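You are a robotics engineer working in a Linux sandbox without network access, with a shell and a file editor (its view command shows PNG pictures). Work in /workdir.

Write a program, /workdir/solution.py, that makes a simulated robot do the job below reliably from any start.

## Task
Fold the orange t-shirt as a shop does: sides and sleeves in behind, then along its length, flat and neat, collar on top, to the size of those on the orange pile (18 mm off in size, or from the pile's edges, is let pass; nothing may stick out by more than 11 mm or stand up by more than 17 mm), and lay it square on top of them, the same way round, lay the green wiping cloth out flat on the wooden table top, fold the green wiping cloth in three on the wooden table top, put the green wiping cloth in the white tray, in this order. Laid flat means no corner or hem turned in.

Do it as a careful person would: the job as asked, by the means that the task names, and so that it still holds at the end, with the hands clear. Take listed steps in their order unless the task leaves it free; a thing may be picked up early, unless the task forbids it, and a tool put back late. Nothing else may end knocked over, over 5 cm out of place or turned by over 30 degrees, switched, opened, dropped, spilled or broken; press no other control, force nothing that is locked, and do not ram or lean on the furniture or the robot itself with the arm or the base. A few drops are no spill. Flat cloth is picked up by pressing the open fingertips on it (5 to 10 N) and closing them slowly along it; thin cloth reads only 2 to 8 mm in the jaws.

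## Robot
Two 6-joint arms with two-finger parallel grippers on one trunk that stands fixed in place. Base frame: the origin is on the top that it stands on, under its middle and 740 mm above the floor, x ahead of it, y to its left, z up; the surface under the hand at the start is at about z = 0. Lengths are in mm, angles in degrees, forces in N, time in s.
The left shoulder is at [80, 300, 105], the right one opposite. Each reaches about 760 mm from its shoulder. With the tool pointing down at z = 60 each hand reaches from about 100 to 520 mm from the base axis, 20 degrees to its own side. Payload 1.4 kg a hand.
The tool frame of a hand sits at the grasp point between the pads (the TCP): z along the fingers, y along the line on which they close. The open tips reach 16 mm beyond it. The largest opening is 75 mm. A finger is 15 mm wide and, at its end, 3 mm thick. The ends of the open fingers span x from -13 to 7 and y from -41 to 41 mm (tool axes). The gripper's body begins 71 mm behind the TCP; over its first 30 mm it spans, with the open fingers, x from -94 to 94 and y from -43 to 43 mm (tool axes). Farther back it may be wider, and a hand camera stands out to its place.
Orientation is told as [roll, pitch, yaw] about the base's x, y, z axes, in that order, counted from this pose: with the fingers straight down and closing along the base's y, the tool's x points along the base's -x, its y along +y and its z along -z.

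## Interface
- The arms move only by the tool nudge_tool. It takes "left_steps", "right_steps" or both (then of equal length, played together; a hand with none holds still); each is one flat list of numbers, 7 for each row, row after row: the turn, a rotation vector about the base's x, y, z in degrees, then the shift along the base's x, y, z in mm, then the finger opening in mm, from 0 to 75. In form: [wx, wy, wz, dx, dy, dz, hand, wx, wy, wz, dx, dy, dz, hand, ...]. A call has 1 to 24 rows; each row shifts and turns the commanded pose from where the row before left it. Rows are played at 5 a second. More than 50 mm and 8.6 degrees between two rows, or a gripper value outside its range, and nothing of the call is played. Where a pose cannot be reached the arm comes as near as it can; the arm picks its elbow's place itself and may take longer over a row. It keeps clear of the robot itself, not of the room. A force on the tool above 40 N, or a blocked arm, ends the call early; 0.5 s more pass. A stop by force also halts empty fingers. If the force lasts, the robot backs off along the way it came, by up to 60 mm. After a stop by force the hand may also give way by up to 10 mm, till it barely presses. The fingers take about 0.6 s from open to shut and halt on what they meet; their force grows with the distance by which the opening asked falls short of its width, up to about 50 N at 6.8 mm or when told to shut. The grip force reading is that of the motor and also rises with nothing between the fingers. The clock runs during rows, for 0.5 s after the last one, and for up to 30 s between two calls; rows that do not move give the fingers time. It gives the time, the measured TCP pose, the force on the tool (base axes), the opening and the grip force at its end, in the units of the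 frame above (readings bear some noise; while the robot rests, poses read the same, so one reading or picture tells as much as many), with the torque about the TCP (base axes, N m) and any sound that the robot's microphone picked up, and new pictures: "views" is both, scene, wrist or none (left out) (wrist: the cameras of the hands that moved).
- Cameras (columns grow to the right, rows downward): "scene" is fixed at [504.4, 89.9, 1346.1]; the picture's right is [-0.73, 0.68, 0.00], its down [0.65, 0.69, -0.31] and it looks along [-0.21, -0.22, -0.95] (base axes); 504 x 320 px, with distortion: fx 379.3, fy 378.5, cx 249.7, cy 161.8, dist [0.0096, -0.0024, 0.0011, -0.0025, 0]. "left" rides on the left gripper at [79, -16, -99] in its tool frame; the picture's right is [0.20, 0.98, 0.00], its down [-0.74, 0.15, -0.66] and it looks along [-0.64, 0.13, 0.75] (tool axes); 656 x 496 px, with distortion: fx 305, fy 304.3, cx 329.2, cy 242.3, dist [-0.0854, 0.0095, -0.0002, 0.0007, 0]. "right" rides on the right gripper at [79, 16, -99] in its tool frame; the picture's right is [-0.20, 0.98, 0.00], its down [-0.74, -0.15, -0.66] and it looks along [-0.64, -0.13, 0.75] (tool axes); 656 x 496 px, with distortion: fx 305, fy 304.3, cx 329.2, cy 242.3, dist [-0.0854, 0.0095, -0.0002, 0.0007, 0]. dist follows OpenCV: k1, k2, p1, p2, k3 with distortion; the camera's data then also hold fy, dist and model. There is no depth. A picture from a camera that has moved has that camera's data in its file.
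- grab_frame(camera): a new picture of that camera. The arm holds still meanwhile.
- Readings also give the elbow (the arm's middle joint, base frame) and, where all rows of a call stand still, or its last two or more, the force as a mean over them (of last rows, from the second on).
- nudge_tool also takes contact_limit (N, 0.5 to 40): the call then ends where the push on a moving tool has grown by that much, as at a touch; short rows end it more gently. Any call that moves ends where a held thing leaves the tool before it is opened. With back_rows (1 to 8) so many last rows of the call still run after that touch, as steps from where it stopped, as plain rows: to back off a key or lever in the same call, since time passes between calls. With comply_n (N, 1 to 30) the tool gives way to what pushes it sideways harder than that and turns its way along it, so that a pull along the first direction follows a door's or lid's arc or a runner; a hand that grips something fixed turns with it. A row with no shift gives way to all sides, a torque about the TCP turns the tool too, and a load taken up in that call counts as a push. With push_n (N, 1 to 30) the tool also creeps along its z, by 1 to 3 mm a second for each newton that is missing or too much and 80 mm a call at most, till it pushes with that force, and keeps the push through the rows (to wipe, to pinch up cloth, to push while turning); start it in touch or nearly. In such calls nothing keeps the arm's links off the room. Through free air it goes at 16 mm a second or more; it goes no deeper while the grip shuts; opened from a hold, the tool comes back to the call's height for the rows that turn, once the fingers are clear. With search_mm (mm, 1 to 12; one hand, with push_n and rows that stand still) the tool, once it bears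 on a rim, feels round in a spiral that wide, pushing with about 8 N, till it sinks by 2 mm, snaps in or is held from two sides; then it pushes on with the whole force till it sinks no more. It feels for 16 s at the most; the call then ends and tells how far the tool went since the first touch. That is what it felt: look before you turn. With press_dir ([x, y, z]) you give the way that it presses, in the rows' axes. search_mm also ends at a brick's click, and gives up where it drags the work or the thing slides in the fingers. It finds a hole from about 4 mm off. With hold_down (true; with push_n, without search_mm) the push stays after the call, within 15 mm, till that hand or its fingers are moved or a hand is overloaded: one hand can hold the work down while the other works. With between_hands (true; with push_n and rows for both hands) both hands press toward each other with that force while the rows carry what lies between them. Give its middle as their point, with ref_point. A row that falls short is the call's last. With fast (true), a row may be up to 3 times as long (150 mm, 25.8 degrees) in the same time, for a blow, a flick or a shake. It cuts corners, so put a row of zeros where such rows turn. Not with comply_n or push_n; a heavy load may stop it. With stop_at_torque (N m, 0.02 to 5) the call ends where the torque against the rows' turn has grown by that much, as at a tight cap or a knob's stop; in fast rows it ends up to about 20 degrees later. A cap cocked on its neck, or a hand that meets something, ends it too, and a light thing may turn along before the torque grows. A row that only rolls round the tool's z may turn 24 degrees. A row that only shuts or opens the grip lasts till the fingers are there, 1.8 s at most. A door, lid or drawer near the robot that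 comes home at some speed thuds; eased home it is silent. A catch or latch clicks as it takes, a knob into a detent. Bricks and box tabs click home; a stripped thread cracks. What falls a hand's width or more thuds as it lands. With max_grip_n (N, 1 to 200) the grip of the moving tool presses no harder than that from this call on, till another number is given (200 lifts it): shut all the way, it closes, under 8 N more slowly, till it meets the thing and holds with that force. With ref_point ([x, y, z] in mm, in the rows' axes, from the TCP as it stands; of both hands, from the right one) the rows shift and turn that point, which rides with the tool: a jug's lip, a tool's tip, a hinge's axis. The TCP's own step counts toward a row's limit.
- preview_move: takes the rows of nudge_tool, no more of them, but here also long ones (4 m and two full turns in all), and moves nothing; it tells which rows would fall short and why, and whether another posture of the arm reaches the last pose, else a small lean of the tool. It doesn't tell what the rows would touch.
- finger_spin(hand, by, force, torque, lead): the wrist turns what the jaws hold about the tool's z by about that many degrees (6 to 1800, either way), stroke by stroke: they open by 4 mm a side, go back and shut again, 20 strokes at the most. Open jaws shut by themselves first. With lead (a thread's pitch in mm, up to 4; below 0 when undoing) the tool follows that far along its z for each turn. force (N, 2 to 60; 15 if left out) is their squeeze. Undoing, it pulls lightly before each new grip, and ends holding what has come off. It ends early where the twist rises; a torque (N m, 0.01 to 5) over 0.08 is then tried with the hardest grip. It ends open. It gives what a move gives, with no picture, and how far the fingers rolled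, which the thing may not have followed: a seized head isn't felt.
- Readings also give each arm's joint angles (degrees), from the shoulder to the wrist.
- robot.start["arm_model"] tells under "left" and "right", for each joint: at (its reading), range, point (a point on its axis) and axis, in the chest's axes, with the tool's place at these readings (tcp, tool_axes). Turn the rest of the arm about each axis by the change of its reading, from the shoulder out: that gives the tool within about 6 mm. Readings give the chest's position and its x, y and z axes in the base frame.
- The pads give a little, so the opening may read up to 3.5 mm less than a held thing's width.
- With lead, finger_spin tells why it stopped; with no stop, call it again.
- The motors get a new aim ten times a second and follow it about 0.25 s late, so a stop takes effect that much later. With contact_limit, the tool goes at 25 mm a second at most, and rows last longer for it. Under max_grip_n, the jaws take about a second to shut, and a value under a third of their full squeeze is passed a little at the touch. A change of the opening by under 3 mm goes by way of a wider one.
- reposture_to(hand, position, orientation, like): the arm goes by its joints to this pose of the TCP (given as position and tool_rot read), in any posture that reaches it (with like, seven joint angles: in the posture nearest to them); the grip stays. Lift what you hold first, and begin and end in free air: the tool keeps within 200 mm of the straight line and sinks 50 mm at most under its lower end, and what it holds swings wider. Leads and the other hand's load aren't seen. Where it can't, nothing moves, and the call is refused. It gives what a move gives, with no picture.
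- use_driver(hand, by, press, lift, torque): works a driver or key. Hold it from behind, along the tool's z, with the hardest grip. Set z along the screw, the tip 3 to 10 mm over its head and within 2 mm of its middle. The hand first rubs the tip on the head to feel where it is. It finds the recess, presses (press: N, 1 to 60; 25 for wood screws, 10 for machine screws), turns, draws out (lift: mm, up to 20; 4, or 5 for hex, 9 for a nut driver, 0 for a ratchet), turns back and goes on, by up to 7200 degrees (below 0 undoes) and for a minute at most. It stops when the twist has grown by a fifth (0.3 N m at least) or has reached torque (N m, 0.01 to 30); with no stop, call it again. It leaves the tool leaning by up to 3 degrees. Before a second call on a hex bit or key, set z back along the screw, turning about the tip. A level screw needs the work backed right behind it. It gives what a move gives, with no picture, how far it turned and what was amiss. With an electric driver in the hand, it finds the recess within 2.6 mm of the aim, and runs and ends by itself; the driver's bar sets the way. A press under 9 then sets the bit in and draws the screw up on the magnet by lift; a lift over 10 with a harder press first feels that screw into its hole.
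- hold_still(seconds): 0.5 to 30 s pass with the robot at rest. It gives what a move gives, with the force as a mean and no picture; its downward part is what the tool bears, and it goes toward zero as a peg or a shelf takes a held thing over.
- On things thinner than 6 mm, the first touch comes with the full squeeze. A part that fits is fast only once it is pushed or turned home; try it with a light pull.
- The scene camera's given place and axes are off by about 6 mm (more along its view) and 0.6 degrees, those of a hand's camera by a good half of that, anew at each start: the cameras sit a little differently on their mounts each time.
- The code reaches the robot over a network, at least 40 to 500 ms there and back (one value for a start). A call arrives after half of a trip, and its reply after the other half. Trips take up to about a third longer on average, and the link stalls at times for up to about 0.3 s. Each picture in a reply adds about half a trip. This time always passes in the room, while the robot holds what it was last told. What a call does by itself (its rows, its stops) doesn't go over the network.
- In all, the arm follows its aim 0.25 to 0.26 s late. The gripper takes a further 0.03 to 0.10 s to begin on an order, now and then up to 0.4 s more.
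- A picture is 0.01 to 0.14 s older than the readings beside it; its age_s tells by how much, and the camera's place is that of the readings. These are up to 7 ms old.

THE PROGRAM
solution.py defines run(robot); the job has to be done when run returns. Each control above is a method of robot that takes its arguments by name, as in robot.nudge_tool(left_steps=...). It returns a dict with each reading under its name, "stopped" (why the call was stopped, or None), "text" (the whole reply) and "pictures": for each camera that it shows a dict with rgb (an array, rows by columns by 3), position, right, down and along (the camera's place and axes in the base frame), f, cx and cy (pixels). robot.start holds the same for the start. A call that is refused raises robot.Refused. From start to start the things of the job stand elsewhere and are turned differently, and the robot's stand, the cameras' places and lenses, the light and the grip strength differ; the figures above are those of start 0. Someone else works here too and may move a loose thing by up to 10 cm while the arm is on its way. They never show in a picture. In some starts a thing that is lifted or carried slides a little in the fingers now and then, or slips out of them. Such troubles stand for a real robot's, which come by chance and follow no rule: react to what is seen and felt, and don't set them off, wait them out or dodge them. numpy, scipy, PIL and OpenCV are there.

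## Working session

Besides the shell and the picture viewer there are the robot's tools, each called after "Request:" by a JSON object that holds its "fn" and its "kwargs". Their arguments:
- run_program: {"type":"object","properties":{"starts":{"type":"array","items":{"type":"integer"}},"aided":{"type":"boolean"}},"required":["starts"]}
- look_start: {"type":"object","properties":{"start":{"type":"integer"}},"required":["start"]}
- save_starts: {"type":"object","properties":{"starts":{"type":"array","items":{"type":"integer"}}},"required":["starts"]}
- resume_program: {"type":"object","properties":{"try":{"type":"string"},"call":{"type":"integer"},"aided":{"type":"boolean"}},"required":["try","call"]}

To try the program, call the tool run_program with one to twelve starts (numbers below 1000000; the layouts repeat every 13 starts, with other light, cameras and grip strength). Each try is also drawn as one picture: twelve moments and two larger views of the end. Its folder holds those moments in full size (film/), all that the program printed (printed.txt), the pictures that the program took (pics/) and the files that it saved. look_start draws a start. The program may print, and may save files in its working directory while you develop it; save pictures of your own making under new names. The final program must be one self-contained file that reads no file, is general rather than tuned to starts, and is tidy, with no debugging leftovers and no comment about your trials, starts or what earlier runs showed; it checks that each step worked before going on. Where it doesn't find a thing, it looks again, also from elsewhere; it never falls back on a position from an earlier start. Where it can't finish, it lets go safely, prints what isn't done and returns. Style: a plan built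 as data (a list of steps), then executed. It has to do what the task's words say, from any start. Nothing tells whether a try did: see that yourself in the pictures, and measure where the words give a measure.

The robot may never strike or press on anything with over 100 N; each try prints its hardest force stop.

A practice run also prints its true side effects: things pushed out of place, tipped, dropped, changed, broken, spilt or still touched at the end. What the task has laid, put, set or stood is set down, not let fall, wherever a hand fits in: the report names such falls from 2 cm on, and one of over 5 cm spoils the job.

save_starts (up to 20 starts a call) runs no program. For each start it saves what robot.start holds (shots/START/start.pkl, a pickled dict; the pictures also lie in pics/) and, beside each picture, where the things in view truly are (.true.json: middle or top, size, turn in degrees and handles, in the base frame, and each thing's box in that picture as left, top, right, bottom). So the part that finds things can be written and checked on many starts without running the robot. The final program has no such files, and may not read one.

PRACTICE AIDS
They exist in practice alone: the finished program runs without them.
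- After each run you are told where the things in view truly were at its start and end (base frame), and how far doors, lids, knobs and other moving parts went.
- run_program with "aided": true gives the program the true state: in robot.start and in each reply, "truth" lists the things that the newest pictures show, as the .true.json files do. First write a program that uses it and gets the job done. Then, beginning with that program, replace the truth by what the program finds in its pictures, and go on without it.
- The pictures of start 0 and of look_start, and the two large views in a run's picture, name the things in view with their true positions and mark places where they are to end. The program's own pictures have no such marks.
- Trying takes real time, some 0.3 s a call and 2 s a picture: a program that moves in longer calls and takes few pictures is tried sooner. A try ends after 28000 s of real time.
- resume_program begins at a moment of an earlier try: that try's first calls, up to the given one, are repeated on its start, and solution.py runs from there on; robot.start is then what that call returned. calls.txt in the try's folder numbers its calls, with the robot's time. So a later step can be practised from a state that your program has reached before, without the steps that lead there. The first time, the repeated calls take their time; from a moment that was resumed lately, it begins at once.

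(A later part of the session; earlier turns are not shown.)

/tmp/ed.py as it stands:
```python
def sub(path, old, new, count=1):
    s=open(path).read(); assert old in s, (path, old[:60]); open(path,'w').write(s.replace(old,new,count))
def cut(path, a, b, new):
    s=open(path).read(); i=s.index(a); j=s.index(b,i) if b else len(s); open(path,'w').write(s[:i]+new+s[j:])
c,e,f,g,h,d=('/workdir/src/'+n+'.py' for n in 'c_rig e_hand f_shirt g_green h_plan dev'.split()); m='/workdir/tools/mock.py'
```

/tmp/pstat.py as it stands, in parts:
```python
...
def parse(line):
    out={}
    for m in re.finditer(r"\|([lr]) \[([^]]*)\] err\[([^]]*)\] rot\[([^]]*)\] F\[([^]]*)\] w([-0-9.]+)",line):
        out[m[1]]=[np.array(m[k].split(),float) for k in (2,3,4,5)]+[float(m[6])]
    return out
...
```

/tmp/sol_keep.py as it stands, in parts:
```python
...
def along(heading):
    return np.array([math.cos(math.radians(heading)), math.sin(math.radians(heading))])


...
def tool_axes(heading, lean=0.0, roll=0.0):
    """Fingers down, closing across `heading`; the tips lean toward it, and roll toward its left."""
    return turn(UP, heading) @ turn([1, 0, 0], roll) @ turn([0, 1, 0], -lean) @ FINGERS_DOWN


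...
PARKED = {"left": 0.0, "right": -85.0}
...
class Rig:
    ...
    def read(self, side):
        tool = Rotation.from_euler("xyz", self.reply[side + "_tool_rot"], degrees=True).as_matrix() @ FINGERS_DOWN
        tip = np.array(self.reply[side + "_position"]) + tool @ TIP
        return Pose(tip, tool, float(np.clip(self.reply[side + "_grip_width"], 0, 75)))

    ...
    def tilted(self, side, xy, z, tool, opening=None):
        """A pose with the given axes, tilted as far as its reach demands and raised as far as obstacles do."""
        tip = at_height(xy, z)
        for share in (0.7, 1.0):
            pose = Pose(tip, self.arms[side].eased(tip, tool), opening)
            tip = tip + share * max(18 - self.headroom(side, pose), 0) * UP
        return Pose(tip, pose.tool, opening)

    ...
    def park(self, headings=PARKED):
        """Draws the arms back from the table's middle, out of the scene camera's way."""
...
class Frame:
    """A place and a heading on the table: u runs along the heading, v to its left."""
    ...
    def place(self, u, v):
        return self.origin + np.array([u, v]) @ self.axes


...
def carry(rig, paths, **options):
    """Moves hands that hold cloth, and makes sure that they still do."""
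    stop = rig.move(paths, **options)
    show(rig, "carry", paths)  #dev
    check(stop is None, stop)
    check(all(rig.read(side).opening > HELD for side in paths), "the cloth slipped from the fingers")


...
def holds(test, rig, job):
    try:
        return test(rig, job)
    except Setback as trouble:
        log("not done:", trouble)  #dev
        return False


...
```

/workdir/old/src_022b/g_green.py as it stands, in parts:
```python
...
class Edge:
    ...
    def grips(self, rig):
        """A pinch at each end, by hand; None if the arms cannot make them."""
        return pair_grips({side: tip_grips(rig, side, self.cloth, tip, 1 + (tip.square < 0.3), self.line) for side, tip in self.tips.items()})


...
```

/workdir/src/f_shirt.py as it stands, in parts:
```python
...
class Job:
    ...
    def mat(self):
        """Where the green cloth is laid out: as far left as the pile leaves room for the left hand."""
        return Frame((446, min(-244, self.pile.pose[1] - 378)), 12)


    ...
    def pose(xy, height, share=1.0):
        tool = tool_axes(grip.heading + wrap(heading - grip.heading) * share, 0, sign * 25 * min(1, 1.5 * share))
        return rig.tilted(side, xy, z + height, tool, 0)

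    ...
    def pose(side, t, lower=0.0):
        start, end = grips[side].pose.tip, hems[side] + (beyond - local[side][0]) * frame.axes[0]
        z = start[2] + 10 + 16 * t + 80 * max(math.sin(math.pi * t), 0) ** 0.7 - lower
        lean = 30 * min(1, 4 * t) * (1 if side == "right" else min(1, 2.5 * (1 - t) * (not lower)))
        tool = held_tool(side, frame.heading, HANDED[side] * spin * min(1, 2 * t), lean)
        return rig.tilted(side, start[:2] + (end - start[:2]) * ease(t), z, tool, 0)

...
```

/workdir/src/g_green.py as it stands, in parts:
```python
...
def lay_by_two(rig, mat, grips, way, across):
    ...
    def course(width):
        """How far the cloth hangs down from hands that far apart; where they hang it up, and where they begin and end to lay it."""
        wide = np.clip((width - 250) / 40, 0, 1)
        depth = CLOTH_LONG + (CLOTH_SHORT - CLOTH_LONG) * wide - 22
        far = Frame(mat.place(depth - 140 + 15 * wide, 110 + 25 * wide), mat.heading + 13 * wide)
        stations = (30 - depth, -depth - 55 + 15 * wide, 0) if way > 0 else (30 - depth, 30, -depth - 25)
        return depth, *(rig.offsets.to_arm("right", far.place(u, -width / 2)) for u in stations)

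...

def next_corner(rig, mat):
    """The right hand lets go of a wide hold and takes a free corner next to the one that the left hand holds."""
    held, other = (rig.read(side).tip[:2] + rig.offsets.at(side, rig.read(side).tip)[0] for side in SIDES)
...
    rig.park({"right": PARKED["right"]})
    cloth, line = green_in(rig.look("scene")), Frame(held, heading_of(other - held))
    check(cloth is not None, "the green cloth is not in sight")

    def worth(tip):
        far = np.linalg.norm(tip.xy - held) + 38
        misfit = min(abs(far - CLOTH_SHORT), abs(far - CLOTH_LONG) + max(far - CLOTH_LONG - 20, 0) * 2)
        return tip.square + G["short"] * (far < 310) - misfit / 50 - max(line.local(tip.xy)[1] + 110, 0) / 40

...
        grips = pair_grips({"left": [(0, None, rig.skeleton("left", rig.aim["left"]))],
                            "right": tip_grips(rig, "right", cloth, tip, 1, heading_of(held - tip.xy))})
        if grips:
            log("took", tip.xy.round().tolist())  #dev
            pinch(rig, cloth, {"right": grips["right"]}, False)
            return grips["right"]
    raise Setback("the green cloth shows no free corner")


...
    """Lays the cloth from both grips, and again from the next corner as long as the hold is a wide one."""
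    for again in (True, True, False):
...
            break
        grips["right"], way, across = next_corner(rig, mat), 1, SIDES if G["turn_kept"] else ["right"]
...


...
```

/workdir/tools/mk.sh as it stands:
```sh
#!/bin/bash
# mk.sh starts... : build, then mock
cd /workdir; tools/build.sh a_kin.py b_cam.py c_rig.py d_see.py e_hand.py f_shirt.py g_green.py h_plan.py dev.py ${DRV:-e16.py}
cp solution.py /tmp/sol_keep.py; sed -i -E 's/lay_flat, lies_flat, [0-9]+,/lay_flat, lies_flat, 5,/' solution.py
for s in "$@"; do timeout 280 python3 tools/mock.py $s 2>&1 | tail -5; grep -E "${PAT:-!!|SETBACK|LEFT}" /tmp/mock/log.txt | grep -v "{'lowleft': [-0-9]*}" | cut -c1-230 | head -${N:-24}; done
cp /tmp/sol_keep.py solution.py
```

```bash
cd /workdir; python3 - <<'E'
exec(open('/tmp/ed.py').read())
sub(f,'''as far left as the pile leaves room for the left hand."""
        return Frame((446, min(-244, self.pile.pose[1] - 378)), 12)''','''slanting to the left as far as the pile leaves room for the left hand."""
        heading = np.interp(self.pile.pose[1], (90, 160), (3, 12))
        return Frame([285, -278] + 165 * along(heading), heading)''')
sub(g,'mat.place(depth - 140 + 15 * wide, 110 + 25 * wide)','mat.place(depth - 158 + 25 * wide, 110 + 25 * wide)')
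sub(g,'(30 - depth, -depth - 55 + 15 * wide, 0) if way > 0 else (30 - depth, 30, -depth - 25)','(45 - depth, -depth - 65 + 25 * wide, 0) if way > 0 else (45 - depth, 48, -depth - 7)')
sub(g,'''    rig.park({"right": PARKED["right"]})
    cloth, line''','''    rig.park({"right": PARKED["right"]})
    carry(rig, {"left": [rig.tilted("left", rig.aim["left"].tip[:2], rig.aim["left"].tip[2], tool_axes(heading), 0)]})
    cloth, line''')
sub(g,'def next_corner(rig, mat):','def next_corner(rig, mat, heading):')
sub(g,'next_corner(rig, mat), 1','next_corner(rig, mat, grips["left"].heading), 1')
sub(g,'''takes a free corner next to the one that the left hand holds."""''','''takes a free corner next to that in the left hand, which has this heading."""''')
E
PAT='!!|SETBACK|LEFT|^next|took|^green|^way|beyond' N=30 tools/mk.sh 0 3 9 | cut -c1-200
```

```text
built
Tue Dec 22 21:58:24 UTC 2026
clock 189.10000000000002 cpu 8.090613606
green [ 222.7 -620.9] 0.24 [[112.0, -601.0], [201.0, -685.0]] 123 4.44 [] False
way 1 across []
next [ 520.5 -108.3] 0.69 [([530.0, -71.0], 0.77, 38, -5.4), ([386.0, -266.0], 0.94, 207, 1.4), ([453.0, -430.0], 0.65, 329, 0.4), ([688.0, -483.0], 0.77, 410, -5.9)]
took [386.0, -266.0]
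way 1 across ['right']
   !! {'limitright': (array([-76., -22.,  82.,  88.,  28.,  32.]), 0)}
   !! {'raised': [629.0, -118.0, 49.0]}
green [ 488.  -249.2] 0.9 [[304.0, -155.0], [339.0, -392.0]] 240 0.91 [] True
way -1 across ['left', 'right']
   !! {'raised': [636.0, -133.0, 107.0]}
beyond the tray -22 [264.  265.  -14.2] [1.05, 1.05]
LEFT [] wall 8
clock 218.30000000000007 cpu 8.584800343000001
green [  89.9 -626.4] 0.24 [[-16.0, -601.0], [12.0, -646.0]] 54 4.13 [] False
way 1 across []
   !! {'raised': [534.0, -129.0, 46.0]}
next [ 534.3 -129.3] 0.7 [([544.0, -94.0], 0.88, 36, -6.5), ([390.0, -276.0], 0.68, 206, -0.1), ([440.0, -446.0], 0.76, 330, 0.6), ([669.0, -516.0], 0.79, 409, -5.9)]
took [440.0, -446.0]
way 1 across ['right']
   !! {'raised': [534.0, -129.0, 46.0]}
next [ 534.3 -129.3] 0.99 [([554.0, -101.0], 0.58, 35, -7.0), ([329.0, -162.0], 1.0, 208, 0.3), ([432.0, -525.0], 0.68, 409, -2.7), ([659.0, -460.0], 1.0, 353, -2.7)]
took [329.0, -162.0]
way 1 across ['right']
   !! {'raised': [642.0, -149.0, 88.0]}
green [ 490.2 -266.9] 0.92 [[317.0, -157.0], [330.0, -393.0]] 236 1.17 [] True
way -1 across ['left', 'right']
   !! {'raised': [546.0, -165.0, 74.0]}
beyond the tray -21 [240.8 225.6   0.4] [1.08, 1.08]
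LEFT [] wall 9
clock 219.30000000000004 cpu 8.631937516
green [  99.7 -639.4] 0.24 [[-6.0, -616.0], [100.0, -721.0]] 149 4.21 [] False
way 1 across []
next [ 514.4 -100.1] 0.7 [([522.0, -64.0], 0.79, 36, -6.6), ([390.0, -260.0], 0.03, 202, -0.8), ([466.0, -429.0], 0.0, 333, -0.1), ([694.0, -468.0], 0.74, 409, -5.9)]
took [466.0, -429.0]
way 1 across ['right']
next [ 514.4 -100.1] 0.99 [([534.0, -66.0], 1.0, 39, -6.6), ([318.0, -160.0], 0.7, 206, -0.1), ([464.0, -502.0], 1.0, 406, -2.1), ([677.0, -412.0], 1.0, 352, -2.7)]
took [318.0, -160.0]
way 1 across ['right']
   !! {'raised': [623.0, -106.0, 46.0]}
green [ 486.1 -241.8] 0.92 [[302.0, -153.0], [342.0, -391.0]] 242 1.02 [] True
way -1 across ['left', 'right']
   !! {'raised': [625.0, -120.0, 108.0]}
beyond the tray -20 [239.7 225.5  -0.2] [1.08, 1.08]
LEFT [] wall 9
```

```bash
cd /workdir; ls; wc -l src/*.py solution.py; cat src/e16.py
```

```text
old
pics
runs
shots
solution.py
src
start0
tools
v
   165 src/a_kin.py
    61 src/b_cam.py
   252 src/c_rig.py
   323 src/d_see.py
   103 src/dev.py
    21 src/e10.py
    24 src/e11.py
    74 src/e12.py
    15 src/e13.py
    15 src/e14.py
    15 src/e15.py
     9 src/e16.py
    56 src/e2.py
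    40 src/e3.py
    40 src/e4.py
    69 src/e5.py
    47 src/e6.py
    12 src/e7.py
    67 src/e8.py
    15 src/e9.py
   384 src/e_hand.py
   276 src/f_shirt.py
   404 src/g_green.py
    65 src/h_plan.py
    90 src/x1.py
   101 src/x2.py
  2042 solution.py
  4785 total


def run(robot):
    global SEE
    rig=begin(robot); n=which(robot); job=Job(); BUDGET[0]=1150
    W=[{},dict(rock=()),dict(turn_kept=True,rock_back=(15,-10)),dict(short=-0.7),dict(rock=(35,-28,15),thirds=THIRDS._replace(thickness=3)),dict(radius=55,tray_drag=10)]
    find_shirt(rig,job,3); dump(rig); rig.obstacles[job.pile]=PILE_TOP+40
    plan=PLAN[6:]
    greens(rig,job,plan,[W[n%6]])
```

```bash
cd /workdir; cat src/g_green.py; cat src/h_plan.py
```

```text
# --------------------------------------------------------- the green cloth

CLOTH_LONG, CLOTH_SHORT = 378.0, 247.0
CLOTH_AREA = CLOTH_LONG * CLOTH_SHORT
TRAY_OUTLINE = ((90, 155), (-90, 155))
TRAY_RIM = 25.0
THIN = Touch(outside=10, thickness=2, scoop=8, force=7, lead=1.5, least=1.4)
THIRDS = Touch(outside=12, thickness=4.5, scoop=14, force=6, lead=2.5, least=2.0)
G.update(margin=30.0, drop=12.0, opening=24.0, slide=25.0, roll=35.0, pitch=38.0, speed=260.0, fold_drop=18.0, over=8.0, rock=(25, -18, 8), rock_back=(), keep=True, short=0.5, thirds=THIRDS, tray_drag=0, turn_kept=False)
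G["radius"] = 26


class Tip:
    """A convex point of an outline; `square` says from 0 to 1 how much it looks like one of the cloth's own corners."""

    def __init__(self, xy, normal, angle=90.0, square=1.0):
        self.xy, self.normal, self.angle, self.square = xy, normal, angle, square


def tips_of(patch):
    ring = ndimage.gaussian_filter1d(patch.outline, 1.2, axis=0, mode="wrap")
    run = np.r_[0, np.cumsum(np.linalg.norm(np.diff(ring, axis=0), axis=1))]

    def at(offset):
        return np.column_stack([np.interp(run + offset, run, ring[:, k], period=run[-1] + 2) for k in (0, 1)])

    def angle(a, b):
        return np.degrees(np.arccos(np.clip((a * b).sum(1) / np.linalg.norm(a, axis=1) / np.linalg.norm(b, axis=1), -1, 1)))

    near, wide = angle(at(22) - ring, at(-22) - ring), angle(at(50) - at(10), at(-50) - at(-10))
    sharp = np.where(patch.distance((at(22) + at(-22)) / 2) < 0, near, 180)
    middle = (at(40) + at(-40)) / 2
    tips = []
    for k in np.nonzero((sharp < 145) & (sharp == ndimage.minimum_filter1d(sharp, 25, mode="wrap")))[0]:
        square = math.exp(-(max(wide[k] - 92, 0) / 20) ** 2 - (max(85 - wide[k], 0) / 50) ** 2 - (max(near[k] - 106, 0) / 10) ** 2)
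        tips.append(Tip(ring[k], heading_of(ring[k] - middle[k]), near[k], square))
    return tips


def green_in(picture):
    found = picture.patches("green", CLOTH_Z, 4000)
    return found[0] if found else None


def find_green(rig, job):
    """Looks at the green cloth with the right arm swung away from it."""
    def parking():
        return PARKED_AHEAD if job.green_at is None or job.green_at[1] < -470 else PARKED

    for _ in range(2):
        used = parking()
        cloth = seek(rig, green_in, "the green cloth", used)
        job.green_at = cloth.centre
        if parking() is used:
            break
    return cloth


def tip_grips(rig, side, cloth, tip, layers=1, line=None):
    """The pinches on a tip that the arm can make, as (cost, grip, the arm's skeleton), cheapest first.

    `line` is the heading from the right hand to the left one; pinches that close across it are preferred.
    """
    arm, found = rig.arms[side], []
    radial, touch = arm.outward(tip.xy), THIN._replace(thickness=THIN.thickness + 1.5 * (layers - 1))
    if side == "left" and np.linalg.norm(tip.xy - rig.arms["right"].base[:2]) < 150:
        return found
    for heading in radial + np.arange(-110.0, 111, 10):
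        skew = wrap(heading + 90 - tip.normal, 180)
        grip = TipGrip(cloth, tip.xy, tip.normal, tip.normal + skew, heading, touch, G["margin"])
        if grip.edge is None:
            break
        jaws = rig.offsets.to_arm(side, grip.jaws)
        if np.linalg.norm(jaws - arm.base[:2]) < 140 + 50 * max(math.cos(math.radians(heading - radial)), 0):
            continue
        (lean, _), room = pinching_tilt(rig, side, grip)
        if room > 5:
            cost = 0.6 * abs(skew) if line is None else 0.3 * abs(skew) + 0.6 * min(abs(wrap(heading - line - 180)), 110)
            cost += 0.7 * lean + 0.6 * max(abs(skew) - 50, 0) + 0.05 * abs(heading - radial)
            found.append((cost, grip, rig.skeleton(side, Pose(at_height(jaws, 20), tool_axes(heading, lean)))))
    return sorted(found, key=lambda choice: choice[0])


def pair_grips(choices):
    """The cheapest of both hands' choices that keep the arms apart; None if there are none."""
    for left, right in sorted(((a, b) for a in choices["left"] for b in choices["right"]), key=lambda pair: pair[0][0] + pair[1][0]):
        if spatial.distance.cdist(left[2], right[2]).min() > 121:
            return {"left": left[1], "right": right[1]}
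    return None


def near_corners(cloth, heading):
    return {side: Tip(cloth.outermost(heading + 135 * sign), heading + 135 * sign) for side, sign in HANDED.items()}


def bluntness(cloth, heading):
    """How much cloth lies just behind its outermost point toward a heading; a whole corner gives 1."""
    reach = cloth.points @ along(heading)
    return np.count_nonzero(reach > reach.max() - 25) * cloth.grid.cell ** 2 / 920


def edge_grips(rig, cloth, tips):
    """A pinch on each hand's tip; None if the arms cannot make them."""
    line = heading_of(tips["left"].xy - tips["right"].xy)
    return pair_grips({side: tip_grips(rig, side, cloth, tip, 1 + (bluntness(cloth, tip.normal) > 1.6), line) for side, tip in tips.items()})


class Pair:
    """Both hands, holding the ends of an edge that they turn square to `heading`, if one is given.

    They lean forward, and inward by the angle `inward` from that. The hands in `across` turn till they close across the edge.
    """

    def __init__(self, rig, grips, inward, across, heading=None):
        starts = {side: rig.aim[side].tip[:2] for side in SIDES}
        line = starts["left"] - starts["right"]
        self.rig, self.inward, self.heading = rig, inward, heading_of(line) - 90 if heading is None else heading
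        self.centre, self.width = (starts["left"] + starts["right"]) / 2, np.linalg.norm(line)
        self.slant, self.turns = wrap(heading_of(line) - 90 - self.heading), {}
        for side, grip in grips.items():
            radial, relative = rig.arms[side].outward(starts[side]), wrap(grip.heading - self.heading - self.slant)
            self.turns[side] = radial + wrap(grip.heading - radial), (90 * np.sign(relative - 8) - relative - self.slant) * (side in across)
        log("lay", "slant", round(self.slant), "width", round(self.width), {s: np.round(t) for s, t in self.turns.items()})  #dev

    def poses(self, centre, z, width, pitch, share=1.0, slope=0.0):
        """With a slope, the edge rises toward the right hand by so many degrees."""
        frame, goals, (span, rise) = Frame(centre, self.heading + self.slant * (1 - share)), {}, width * along(slope)
        for side, sign in HANDED.items():
            xy, arm, (heading, spin) = frame.place(0, sign * span / 2), self.rig.arms[side], self.turns[side]
            heading = np.clip(heading + spin * share, arm.outward(xy) - 102, arm.outward(xy) + 102)
            room = max(np.linalg.norm(xy - arm.base[:2]) - 130, 0) / 3.5
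            if side == "left" and self.inward < 30:
                room = max(xy[0] - 190, 35) / 2.5
            tool = pitched(tool_axes(heading), frame.heading - self.inward * sign, min(pitch, room))
            goals[side] = self.rig.tilted(side, xy, z + max(-sign * rise, 0), tool, 0)
        return goals

    def follow(self, rows, speed):
        carry(self.rig, {side: [row[side] for row in rows] for side in SIDES}, speed=speed)


def lay_by_two(rig, mat, grips, way, across):
    """Lifts the cloth between both hands, draws it taut and lays it along the mat: away from the robot or, with way -1, toward it.

    Rocking the taut edge unrolls the sides. A wide hold is laid at a slant, which keeps the left arm off its near corners.
    Gives the width of the hold.
    """
    pair = Pair(rig, grips, 20 if way > 0 else 35, across, mat.heading)
    width, pitch = np.clip(pair.width - 12, min(pair.width + 6, 175), 385), G["pitch"] if way > 0 else G["roll"]
    log("way", way, "across", list(across))  #dev

    def course(width):
        """How far the cloth hangs down from hands that far apart; where they hang it up, and where they begin and end to lay it."""
        wide = np.clip((width - 250) / 40, 0, 1)
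        depth = CLOTH_LONG + (CLOTH_SHORT - CLOTH_LONG) * wide - 22
        far = Frame(mat.place(depth - 158 + 25 * wide, 110 + 25 * wide), mat.heading + 13 * wide)
        stations = (45 - depth, -depth - 65 + 25 * wide, 0) if way > 0 else (45 - depth, 48, -depth - 7)
        return depth, *(rig.offsets.to_arm("right", far.place(u, -width / 2)) for u in stations)

    depth, aloft, _, _ = course(width)
    pair.follow([pair.poses(pair.centre + (aloft - pair.centre) * ease(t), 25 + depth * min(1, 1.4 * t) ** 0.8, width, pitch * t, ease(t))
                 for t in np.linspace(0, 1, 9)[1:]], 320)
    for _ in range(12):
        width += 16
        pair.follow([pair.poses(course(width)[1], depth + 25, width, pitch)], 150)
        reached = np.linalg.norm(rig.read("left").tip - rig.read("right").tip)
        log("taut", round(width), round(reached))  #dev
        if width - reached > 19 or reached > 370:
            break
    width = min(width, reached + 8)
    depth, aloft, first, last = course(width)
    pair.heading = heading_of(way * (last - first))
    slopes = np.repeat([*(G["rock"] if way > 0 else G["rock_back"]), 0], 2)
    pair.follow([pair.poses(aloft, depth + 25, width - 8, pitch, slope=slope) for slope in slopes] + [pair.poses(first, depth + 25, width, pitch)] * 2, 320)
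    heights = np.interp(np.linspace(0, 1, 11), (0, 0.3, 1), (depth + 20, depth - 45, G["drop"] + rig.contact("left", last)))
    pair.follow([pair.poses(first + (last - first) * t, z, width, pitch) for t, z in zip(np.linspace(0, 1, 11), heights)], G["speed"])
    snap(rig, "laid") if SEE else None; [wrist(rig, s, "glaid") for s in SIDES if SEE and way < 0]  #dev
    grips["left"].heading = sum(pair.turns["left"])
    return width


def next_corner(rig, mat, heading):
    """The right hand lets go of a wide hold and takes a free corner next to that in the left hand, which has this heading."""
    held, other = (rig.read(side).tip[:2] + rig.offsets.at(side, rig.read(side).tip)[0] for side in SIDES)
    let_go(rig, {"right": mat.heading - 50}, G["opening"], G["slide"])
    rig.park({"right": PARKED["right"]})
    carry(rig, {"left": [rig.tilted("left", rig.aim["left"].tip[:2], rig.aim["left"].tip[2], tool_axes(heading), 0)]})
    cloth, line = green_in(rig.look("scene")), Frame(held, heading_of(other - held))
    check(cloth is not None, "the green cloth is not in sight")

    def worth(tip):
        far = np.linalg.norm(tip.xy - held) + 38
        misfit = min(abs(far - CLOTH_SHORT), abs(far - CLOTH_LONG) + max(far - CLOTH_LONG - 20, 0) * 2)
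        return tip.square + G["short"] * (far < 310) - misfit / 50 - max(line.local(tip.xy)[1] + 110, 0) / 40

    log("next", held, round(cloth.area / CLOTH_AREA, 2), [(t.xy.round().tolist(), round(t.square, 2), round(np.linalg.norm(t.xy - held)), round(float(worth(t)), 1)) for t in tips_of(cloth)])  #dev
    for tip in sorted((tip for tip in tips_of(cloth) if worth(tip) > -1), key=worth, reverse=True):
        grips = pair_grips({"left": [(0, None, rig.skeleton("left", rig.aim["left"]))],
                            "right": tip_grips(rig, "right", cloth, tip, 1, heading_of(held - tip.xy))})
        if grips:
            log("took", tip.xy.round().tolist())  #dev
            pinch(rig, cloth, {"right": grips["right"]}, False)
            return grips["right"]
    raise Setback("the green cloth shows no free corner")


def lay_out(rig, mat, grips, way, across):
    """Lays the cloth from both grips, and again from the next corner as long as the hold is a wide one."""
    for again in (True, True, False):
        if lay_by_two(rig, mat, grips, way, across) < 275 or not again:
            break
        grips["right"], way, across = next_corner(rig, mat, grips["left"].heading), 1, SIDES if G["turn_kept"] else ["right"]
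    let_go(rig, {side: mat.heading + sign * (50 if way > 0 else 150) for side, sign in HANDED.items()}, G["opening"], G["slide"])


def trail(rig, grip):
    """The right hand hangs the cloth from its grip and trails it over the table. Gives the cloth, its tail end and their length."""
    length = math.hypot(CLOTH_LONG, CLOTH_SHORT)
    first, last = np.array([325.0, 20.0]), np.array([285.0, -560.0])
    carry(rig, {"right": [rig.pose("right", grip.pose.tip[:2], 120, grip.heading, 0)]}, speed=300)
    stop = rig.travel({"right": rig.pose("right", (grip.pose.tip[:2] + [420, -220]) / 2, length - 60, None, 0)})
    stop = stop or rig.travel({"right": rig.pose("right", first, length, None, 0)})
    check(stop is None, stop)
    carry(rig, {"right": [rig.pose("right", first + (last - first) * t, 16 + (length - 16) * (1 - t) ** 1.1, None, 0)
                          for t in np.linspace(0, 1, 9)[1:]]}, speed=320)
    grip.heading = rig.arms["right"].outward(last)
    grip.normal = grip.heading - 90
    kite = green_in(rig.look("scene"))
    check(kite is not None, "the trailed cloth is not in sight")
    head = rig.read("right").tip[:2] + rig.offsets.at("right", last)[0]
    end = kite.outline[np.argmax(np.linalg.norm(kite.outline - head, axis=1))]
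    behind = kite.points[np.linalg.norm(kite.points - end, axis=1) < 55].mean(axis=0)
    log("tail", end, round(np.linalg.norm(end - head)))  #dev
    return kite, Tip(end, heading_of(end - behind)), np.linalg.norm(end - head)


def take_heap(rig, cloth):
    """The right hand takes the sharpest tip of a heap, or else its middle."""
    choices = [(tip, *options[0]) for tip in tips_of(cloth) if tip.xy[1] > -700
               for options in [tip_grips(rig, "right", cloth, tip, 3)] if options]
    if choices:
        grip = min(choices, key=lambda c: c[0].angle - 0.25 * np.linalg.norm(c[0].xy - cloth.centre) + 0.1 * c[1])[2]
        close_on(rig, cloth, {"right": grip}, False)
        if rig.read("right").opening > THIN.least:
            return grip
        let_go(rig, {"right": grip.normal}, 22, 8)
    middle = cloth.points[np.argmin(cloth.distance(cloth.points))]
    heading = rig.arms["right"].outward(middle)
    grip = TipGrip(cloth, middle, heading + 90, heading + 90, heading, THIN, 60)
    pinch(rig, cloth, {"right": grip}, False)
    return grip


def open_up(rig, mat, cloth):
    """Lays a heap out from two opposite corners, so that it shows its other two.

    The tail of the trailed cloth is a corner; trailed from there, its tail is the opposite corner.
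    """
    grip = take_heap(rig, cloth)
    for enough in (385, 360, 330, 0):
        kite, tail, length = trail(rig, grip)
        side = "left" if length > enough and tip_grips(rig, "left", kite, tail, 2) else "right"
        options = tip_grips(rig, side, kite, tail, 2)
        check(options, "the green cloth's tail is out of reach")
        if side == "right":
            let_go(rig, {"right": -90})
            grip = options[0][1]
        pinch(rig, kite, {side: options[0][1]}, False)
        if side == "left":
            return lay_out(rig, mat, {"left": options[0][1], "right": grip}, 1, [])
    raise Setback("the left hand cannot reach the green cloth's tail")


def lay_flat(rig, job):
    """Hangs the cloth from its near corners and draws it out on the mat; one that does not open that way is opened up anew.

    Laid away from the robot, its near corners come out whole; laid toward the robot from these, all of them do.
    """
    cloth = find_green(rig, job)
    spread, corners = cloth.area / CLOTH_AREA, near_corners(cloth, job.mat.heading)
    span, blunt = np.linalg.norm(corners["left"].xy - corners["right"].xy), max(bluntness(cloth, tip.normal) for tip in corners.values())
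    grips = spread > min(0.42 + 0.12 * len(job.lays), 0.8) and span > 120 and len(job.lays) < 9 and edge_grips(rig, cloth, corners)
    log("green", cloth.centre, round(spread, 2), [t.xy.round().tolist() for t in corners.values()], round(span), round(blunt, 2), job.lays, bool(grips))  #dev
    job.green_at = job.mat.origin
    if not grips:
        job.lays = []
        return open_up(rig, job.mat, cloth)
    way = -1 if spread > 0.75 and abs(span - CLOTH_SHORT + 9) < 18 and blunt < 1.44 and job.lays[-1:] != [-1] else 1
    job.lays, job.smoothings = job.lays + [way], job.smoothings + (way < 0)
    pinch(rig, cloth, grips, False)
    lay_out(rig, job.mat, grips, way, SIDES)


def lies_as_oblong(rig, job, share, slack):
    """The cloth's frame if it lies along the mat with whole corners, its full width and a share of its length; else None."""
    cloth = find_green(rig, job)
    frame, length, width = box_frame(cloth, job.mat.heading)
    gap = cloth.distance([frame.place(u * length / 2, v * width / 2) for u in (-1, 1) for v in (-1, 1)]).max()
    blunt = max(bluntness(cloth, frame.heading + corner) for corner in (45, 135, 225, 315))
    flaws = (abs(length * CLOTH_SHORT / width - CLOTH_LONG * share) + 3, abs(width - CLOTH_SHORT), gap - 8, 25 * (blunt - 1),
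             250 * (1 - cloth.area / length / width))
    log("oblong", round(share, 2), slack, job.mat.local(frame.origin), round(frame.heading), round(length), round(width), np.array(flaws))  #dev
    return frame if max(flaws) < slack else None


def lies_spread(rig, job, slack=26):
    """Whether the cloth lies open on the mat, where both hands can fold it."""
    frame = lies_as_oblong(rig, job, 1, slack)
    return (frame is not None and abs(frame.heading - job.mat.heading) < 8 + slack
            and np.all(np.abs(job.mat.local(frame.origin) - [-10, 15]) < np.array([26, 42]) + slack))


def lies_flat(rig, job):
    return lies_spread(rig, job, np.interp(job.smoothings, (2, 8), (11, 20)))


def lies_folded(rig, job):
    return lies_as_oblong(rig, job, 1 / 3, 30) is not None


def folded_in_reach(rig, job):
    frame = lies_as_oblong(rig, job, 1 / 3, 30)
    if frame is None:
        return False
    left, right = (np.linalg.norm(frame.place(-30, 100 * sign) - rig.arms[side].base[:2]) for side, sign in HANDED.items())
    return left < 525 and right > 200


def fold_in_three(rig, job):
    """Both hands lift the near edge and drape the cloth on its far third, out and back."""
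    cloth = find_green(rig, job)
    frame, length, _ = box_frame(cloth, job.mat.heading)
    grips = edge_grips(rig, cloth, near_corners(cloth, frame.heading))
    check(grips, "the green cloth's near corners are out of reach")
    pinch(rig, cloth, grips, False)
    pair, third = Pair(rig, grips, 35, SIDES), (length - 10) / 3
    held = np.mean([frame.local(grip.jaws)[0] for grip in grips.values()]) + length / 2
    fold, floor = length - third, rig.contact("left", frame.origin)
    log("held at", round(held))  #dev

    def poses(u, z):
        share = min((u - held) / (0.8 * fold - held), 1)
        return pair.poses(pair.centre + (u - held) * frame.axes[0], floor + z, pair.width + 10 * min(3 * share, 1), G["roll"] * share, ease(share))

    way_out = [(u, 12 + u - held) for u in np.linspace(held + 8, fold - 20, 6)] + [(fold + 25, fold - held - 18)]
    pair.follow([poses(u, z) for u, z in way_out + [(length + G["over"], third - held + 8)] * 2], 170)
    snap(rig, "out"); [wrist(rig, s, "fout") for s in SIDES]  #dev
    end = fold + held, G["fold_drop"]
    pair.follow([poses(u, z) for u, z in ((length - 25, third - held - 8), (end[0] + 22, end[1] + 14), end)], 130)
    settle(rig, poses(*end), frame.heading)
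    [wrist(rig, s, "flaid") for s in SIDES]  #dev
    let_go(rig, {side: frame.heading + 150 * sign for side, sign in HANDED.items()}, G["opening"], G["slide"])
    [wrist(rig, s, "ffreed") for s in SIDES]  #dev


def draw_near(rig, job):
    """Presses on the folded cloth's near edge and tows it toward the robot."""
    frame, length, _ = box_frame(find_green(rig, job), job.mat.heading)
    start, end = frame.place(26 - length / 2, 0), np.array([314.0, -221.0])
    slide(rig, "right", [(start + (end - start) * t, frame.heading) for t in np.linspace(0, 1, 7)], 150)


def find_tray(rig):
    """The tray, and the pictures in which it was seen; the left arm may hide a part of it in each."""
    tray, xy, pictures = Block("white", TRAY_OUTLINE, 0.0, TRAY_RIM), TABLE.points(), []
    within = (xy[..., 0] > 90) & (xy[..., 1] < 440) & (np.linalg.norm(xy - rig.arms["left"].base[:2], axis=2) < 600)

    def tray_in(picture):
        pictures.append(picture)
        white = np.any([seen.mapped(seen.score["white"] > 0, 20) & seen.mapped(seen.bright > 80, 20) for seen in pictures], axis=0)
        wood = np.any([seen.mapped(seen.wood, 20) for seen in pictures], axis=0) & ~white
        if len(pictures) < 2 or tray.search(white & within, wood, np.arange(-44, 45, 4)) < 0.35:
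            return None
        align(tray, [Sighting(seen, "white") for seen in pictures])
        return tray

    return seek(rig, tray_in, "the tray", PARKED_RIGHT), pictures


def into_tray(rig, job):
    """Both hands lift the folded cloth by its near corners and draw it out in the tray."""
    job.tray, cloth = find_tray(rig)[0], find_green(rig, job)
    frame, length, _ = box_frame(cloth, job.mat.heading)
    berth = Berth(job.tray, 4.0, TRAY_RIM + 4, (-6, -10))
    berth.survey(rig, 60, {"right": -117})
    grips = {side: CornerGrip(cloth, frame, -length / 2, side, 35, 28, G["thirds"]) for side in SIDES}
    pinch(rig, cloth, grips, False)
    hand_over(rig, grips, frame, length, berth, G["tray_drag"], 14, {"left": tool_axes(0, -20), "right": tool_axes(0)})
    let_go(rig, {side: job.tray.frame.heading + 90 * sign for side, sign in HANDED.items()}, 22, 8)
    inspect_tray(rig, job)  #dev


def is_in_tray(rig, job):
    """Whether the green cloth lies wholly inside the tray's rim, about as large as when it was folded."""
    if job.tray is None:
        return False
    tray, pictures = find_tray(rig)
    seen = [cloth for cloth in map(green_in, pictures) if cloth is not None]
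    check(seen, "the green cloth is not in sight")
    beyond = max((np.abs(tray.frame.local(cloth.outline)) - [tray.length / 2, tray.width / 2]).max() for cloth in seen)
    log("beyond the tray", round(beyond), tray.pose, [round(3 * cloth.area / CLOTH_AREA, 2) for cloth in seen])  #dev
    return beyond < 8 and max(cloth.area for cloth in seen) < 0.45 * CLOTH_AREA


# ---------------------------------------------------------------- the plan

class Step(NamedTuple):
    """What is to be reached, how, how to see that it is, and, if the next step can undo it, how to see that it still is."""

    aim: str
    act: Callable
    done: Callable
    tries: int = 3
    kept: Callable = None


PLAN = [
    Step("fold the shirt's left side in", partial(fold_side, sign=1, drop=15), partial(side_is_in, sign=1)),
    Step("fold the shirt's right side in", partial(fold_side, sign=-1, drop=22), partial(side_is_in, sign=-1)),
    Step("bring the shirt within reach of both hands", swing_strip, strip_in_reach, 4, strip_in_reach),
    Step("fold the shirt along its length", fold_length, is_halved),
    Step("turn the shirt the same way round as the pile", turn_round, is_turned),
    Step("lay the shirt on the pile", stack, is_stacked),
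    Step("lay the green cloth out flat", lay_flat, lies_flat, 20, lies_spread),
    Step("fold the green cloth in three", fold_in_three, lies_folded, 5, lies_folded),
    Step("bring the green cloth within reach of both hands", draw_near, folded_in_reach, 6, folded_in_reach),
    Step("put the green cloth in the tray", into_tray, is_in_tray, 5),
]


def holds(test, rig, job):
    try:
        return test(rig, job)
    except Setback as trouble:
        log("not done:", trouble)  #dev
        return False


def execute(plan, rig, job):
    """Works through the steps, going back to one that has come undone. Gives those that are not done."""
    index, tries = 0, [0] * len(plan)
    while index < len(plan):
        step = plan[index]
        if holds(step.done, rig, job):
            index += 1
        elif index and plan[index - 1].kept and not holds(plan[index - 1].kept, rig, job):
            index -= 1
        elif tries[index] == step.tries:
            break
        else:
            tries[index] += 1
            log("STEP", step.aim, "call", rig.robot.n, "t", rig.reply["clock"])  #dev
            try:
                step.act(rig, job)
            except (Setback, rig.robot.Refused) as trouble:
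                print(f"Setback in the step '{step.aim}': {trouble}")
                log("SETBACK", trouble)  #dev
                put_down(rig)
    return plan[index:]


def run(robot):
    rig = Rig(robot)
    left_over = execute(PLAN, rig, Job())
    put_down(rig)
    rig.park()
    print("Not done: " + "; ".join(step.aim for step in left_over) if left_over else "All steps are done.")
```

```bash
cd /workdir; tools/build.sh a_kin.py b_cam.py c_rig.py d_see.py e_hand.py f_shirt.py g_green.py h_plan.py dev.py e16.py; python3 -c "import ast;ast.parse(open('solution.py').read())"; cat src/dev.py
```

```text
built


# ---- development helpers
import pickle, time, os
from PIL import Image
class Spy:
    def __init__(self, robot):
        self._r=robot; self.start=robot.start; self.Refused=robot.Refused; self.log=[]; self.rig=None; self.t0=time.time(); self.n=0
    def __getattr__(self,name):
        f=getattr(self._r,name)
        def g(**kw):
            if PHASE[0]=='green' and time.time()-self.t0>BUDGET[0]: raise TimeUp()
            t=time.time(); r=f(**kw); self.n+=1
            e={k:v for k,v in r.items() if k not in ('pictures',)}
            e['name']=name; e['kw']=kw; e['wall']=time.time()-t; e['n']=self.n
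            e['pictures']={c:{k:v for k,v in p.items() if k!='rgb'} for c,p in r.get('pictures',{}).items()}
            if self.rig: e['aim']={s:(p.tip.copy(),p.tool.copy(),p.opening) for s,p in self.rig.aim.items()}
            self.log.append(e); pickle.dump(self.log,open('log.pkl','wb'))
            return r
        return g
LOG=open('log.txt','a')
def log(*a): print(*a,file=LOG,flush=True)
def begin(robot):
    np.set_printoptions(precision=1,suppress=True,linewidth=200)
    spy=Spy(robot); rig=Rig(spy); spy.rig=rig
    if robot.start['clock']>0:
        for s in SIDES:
            if robot.start[s+'_gripper_force']>10: rig.aim[s].opening=0.0
    return rig
def show(rig,tag,sides=SIDES):
    out=f"{rig.robot.n:3d} {tag:8s} t={rig.reply['clock']:.1f}"
    for s in sides:
        m=rig.read(s); a=rig.aim[s]
        out+=f" |{s[0]} {m.tip} err{m.tip-a.tip} rot{turn_between(a.tool,m.tool)} F{np.array(rig.reply[s+'_force'])} w{rig.reply[s+'_grip_width']}"
    log(out,rig.reply['stopped'] or '',*[l for l in rig.reply['text'].splitlines() if 'out of reach' in l])
def truth(rig,name='orange t-shirt'):
    for t in rig.reply.get('truth',[]):
        if t['name']==name: return t
TOP=Grid((-50,760),(450,-760)[::-1],1.5)
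def snap(rig,tag,cam='scene',z=2):
    return rig.look(cam)
def save_top(rig,c,tag,z=2):
    Image.fromarray(TOP.draw(c,c.rgb,z,cv2.INTER_CUBIC)).save(f'top_{rig.robot.n:03d}_{tag}.png')

def which(robot):
    import glob
    p=robot.start['pictures']['scene']['position']
    return int(min(CAMS,key=lambda k:np.linalg.norm(np.array(CAMS[k])-p)))
CAMS={0: [504.4, 89.9, 1346.1], 1: [657.8, 113.0, 1298.2], 2: [538.9, 39.7, 1346.7], 3: [221.1, 33.4, 1367.3], 4: [371.0, 203.2, 1333.9], 5: [231.8, 300.6, 1301.3], 6: [-83.5, 68.6, 1317.0], 7: [182.2, 162.7, 1345.7], 8: [295.8, 113.9, 1351.2], 9: [238.7, -38.4, 1376.9], 10: [242.8, -23.6, 1384.8], 11: [586.4, 89.8, 1326.5], 12: [473.3, -31.8, 1370.1], 13: [461.3, 89.8, 1353.7], 14: [414.0, 115.2, 1352.2], 15: [185.5, 184.8, 1338.6], 16: [258.2, -22.1, 1375.0], 17: [376.7, 205.4, 1329.9], 18: [323.6, 127.8, 1357.2], 19: [261.7, 149.4, 1353.6], 20: [201.1, 102.3, 1362.0], 21: [164.5, 70.5, 1359.2], 22: [216.5, 106.3, 1353.1], 23: [347.6, 185.0, 1341.0], 24: [416.5, 158.6, 1342.9], 25: [482.9, 178.9, 1326.6], 26: [125.7, 239.5, 1317.8], 27: [359.0, 260.8, 1313.8], 28: [257.8, 142.1, 1353.8], 29: [18.8, 227.9, 1297.1], 30: [507.2, 139.2, 1332.9], 31: [293.5, 139.6, 1355.1], 32: [393.2, 206.7, 1331.2], 33: [217.7, 83.1, 1367.0], 34: [246.1, 135.0, 1347.4], 35: [255.8, 132.2, 1347.1], 36: [252.5, 170.5, 1347.2], 37: [257.2, -9.7, 1384.2], 38: [331.2, 185.3, 1342.0], 39: [373.1, 159.1, 1347.9]}

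def wrist(rig,side,tag):
    c=rig.look(side); Image.fromarray(c.rgb).save(f'w_{rig.robot.n:03d}_{tag}.png'); return c
def report(rig,c):
    save_top(rig,c,'s',3)
    for name in (['orange t-shirt'] if PHASE[0]=='shirt' else ['green wiping cloth']):
        T=truth(rig,name)
        if T: log('TRUTH',rig.robot.n,rig.reply['clock'],{k:v for k,v in T.items() if k in('centre','top_z','own_corners','neck','lies_open')})
PHASE=['shirt']; SEE=False; BUDGET=[1e9]
class TimeUp(Exception): pass
def inspect_pile(rig,job):
    F=job.pile.frame; [wrist(rig,s,'freed') for s in SIDES]
    rig.park({'right':-40})
    rig.travel({'left':rig.pose('left',F.place(-60,0),230,None,75,lean=30)}); c=wrist(rig,'left','piletop')
    rig.travel({'left':rig.pose('left',F.place(-170,60),100,None,75,lean=30)})
    rig.travel({'left':Pose(at_height(F.place(-130,30),120),tool_axes(-10,55),75)}); wrist(rig,'left','pilenear')
    rig.travel({'right':rig.pose('right',F.place(-40,-200),120,60,75)})
    rig.travel({'right':rig.tilted('right',F.place(-20,-170),30,tool_axes(70,30),75)}); wrist(rig,'right','pileside')
    rig.travel({'right':rig.pose('right',F.place(-60,-250),120,40,75)})
def inspect_tray(rig,job):
    rig.park({'right':-40}); rig.travel({'left':rig.pose('left',job.tray.frame.place(30,0),170,-10,75,lean=20)}); wrist(rig,'left','tray')
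def profile(P,F,us=(40,100,170,250,330,410,465)):
    return [[int(round(side_of(P,F,u,sg))) for u in us] for sg in (1,-1)]
def clearance(p): return (p.tcp+HULL@p.tool.T)[:,2].min()
def dump(rig):
    s='right'; A=rig.pose(s,(420,-250),3,0,60)
    rig.travel({s:A.shifted(30*UP)}); rig.move({s:[rig.pressing(s,A,6),rig.pressing(s,A.shifted(.1*UP,0),6)]},grip_speed=80)
    rig.travel({s:rig.pose(s,(560,-250),380,None,0)}); rig.travel({s:rig.pose(s,(800,-290),230,None,0)}); rig.move({s:[rig.aim[s].shifted(UP,60)]},grip_speed=200)
    rig.travel({s:rig.pose(s,(500,-300),200,None,60)})
def untray(rig,job):
    s='left'; A=rig.pose(s,rig.offsets.to_arm(s,job.tray.frame.place(20,-40)),8,0,60)
    rig.travel({s:A.shifted(60*UP)}); rig.move({s:[rig.pressing(s,A,6),rig.pressing(s,A.shifted(.1*UP,0),6)]},grip_speed=80)
    rig.travel({s:rig.pose(s,A.tip[:2]+[40,0],330,None,0)}); rig.travel({s:rig.pose(s,(330,-200),300,None,0)}); rig.move({s:[rig.pose(s,(330,-200),40,None,0)]})
    let_go(rig,{s:90}); job.tray=None; job.green_at=job.mat.origin
def vary(plan,name,**kw):
    return [s._replace(act=partial(s.act,**kw)) if getattr(s.act,'func',s.act).__name__==name else s for s in plan]
def seeing(act):
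    def f(*a,**k):
        global SEE
        SEE=True
        try: return act(*a,**k)
        finally: SEE=False
    f.__name__=getattr(act,'func',act).__name__; return f
def greens(rig,job,plan,variants=({},)):
    PHASE[0]='green'; base=dict(G)
    try:
        for k in range(20):
            G.update(base); G.update(variants[k%len(variants)]); log('ROUND',k,variants[k%len(variants)])
            left=execute(plan,rig,job); log('LEFT',[s.aim for s in left],'wall',round(time.time()-rig.robot.t0)); put_down(rig)
            if os.path.exists('/tmp/mock/log.txt') and os.getcwd()=='/tmp/mock': break
            job.lays=[]; job.smoothings=0
            if job.tray is not None: untray(rig,job)
    except TimeUp: log('TIMEUP')

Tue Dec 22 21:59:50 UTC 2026
```

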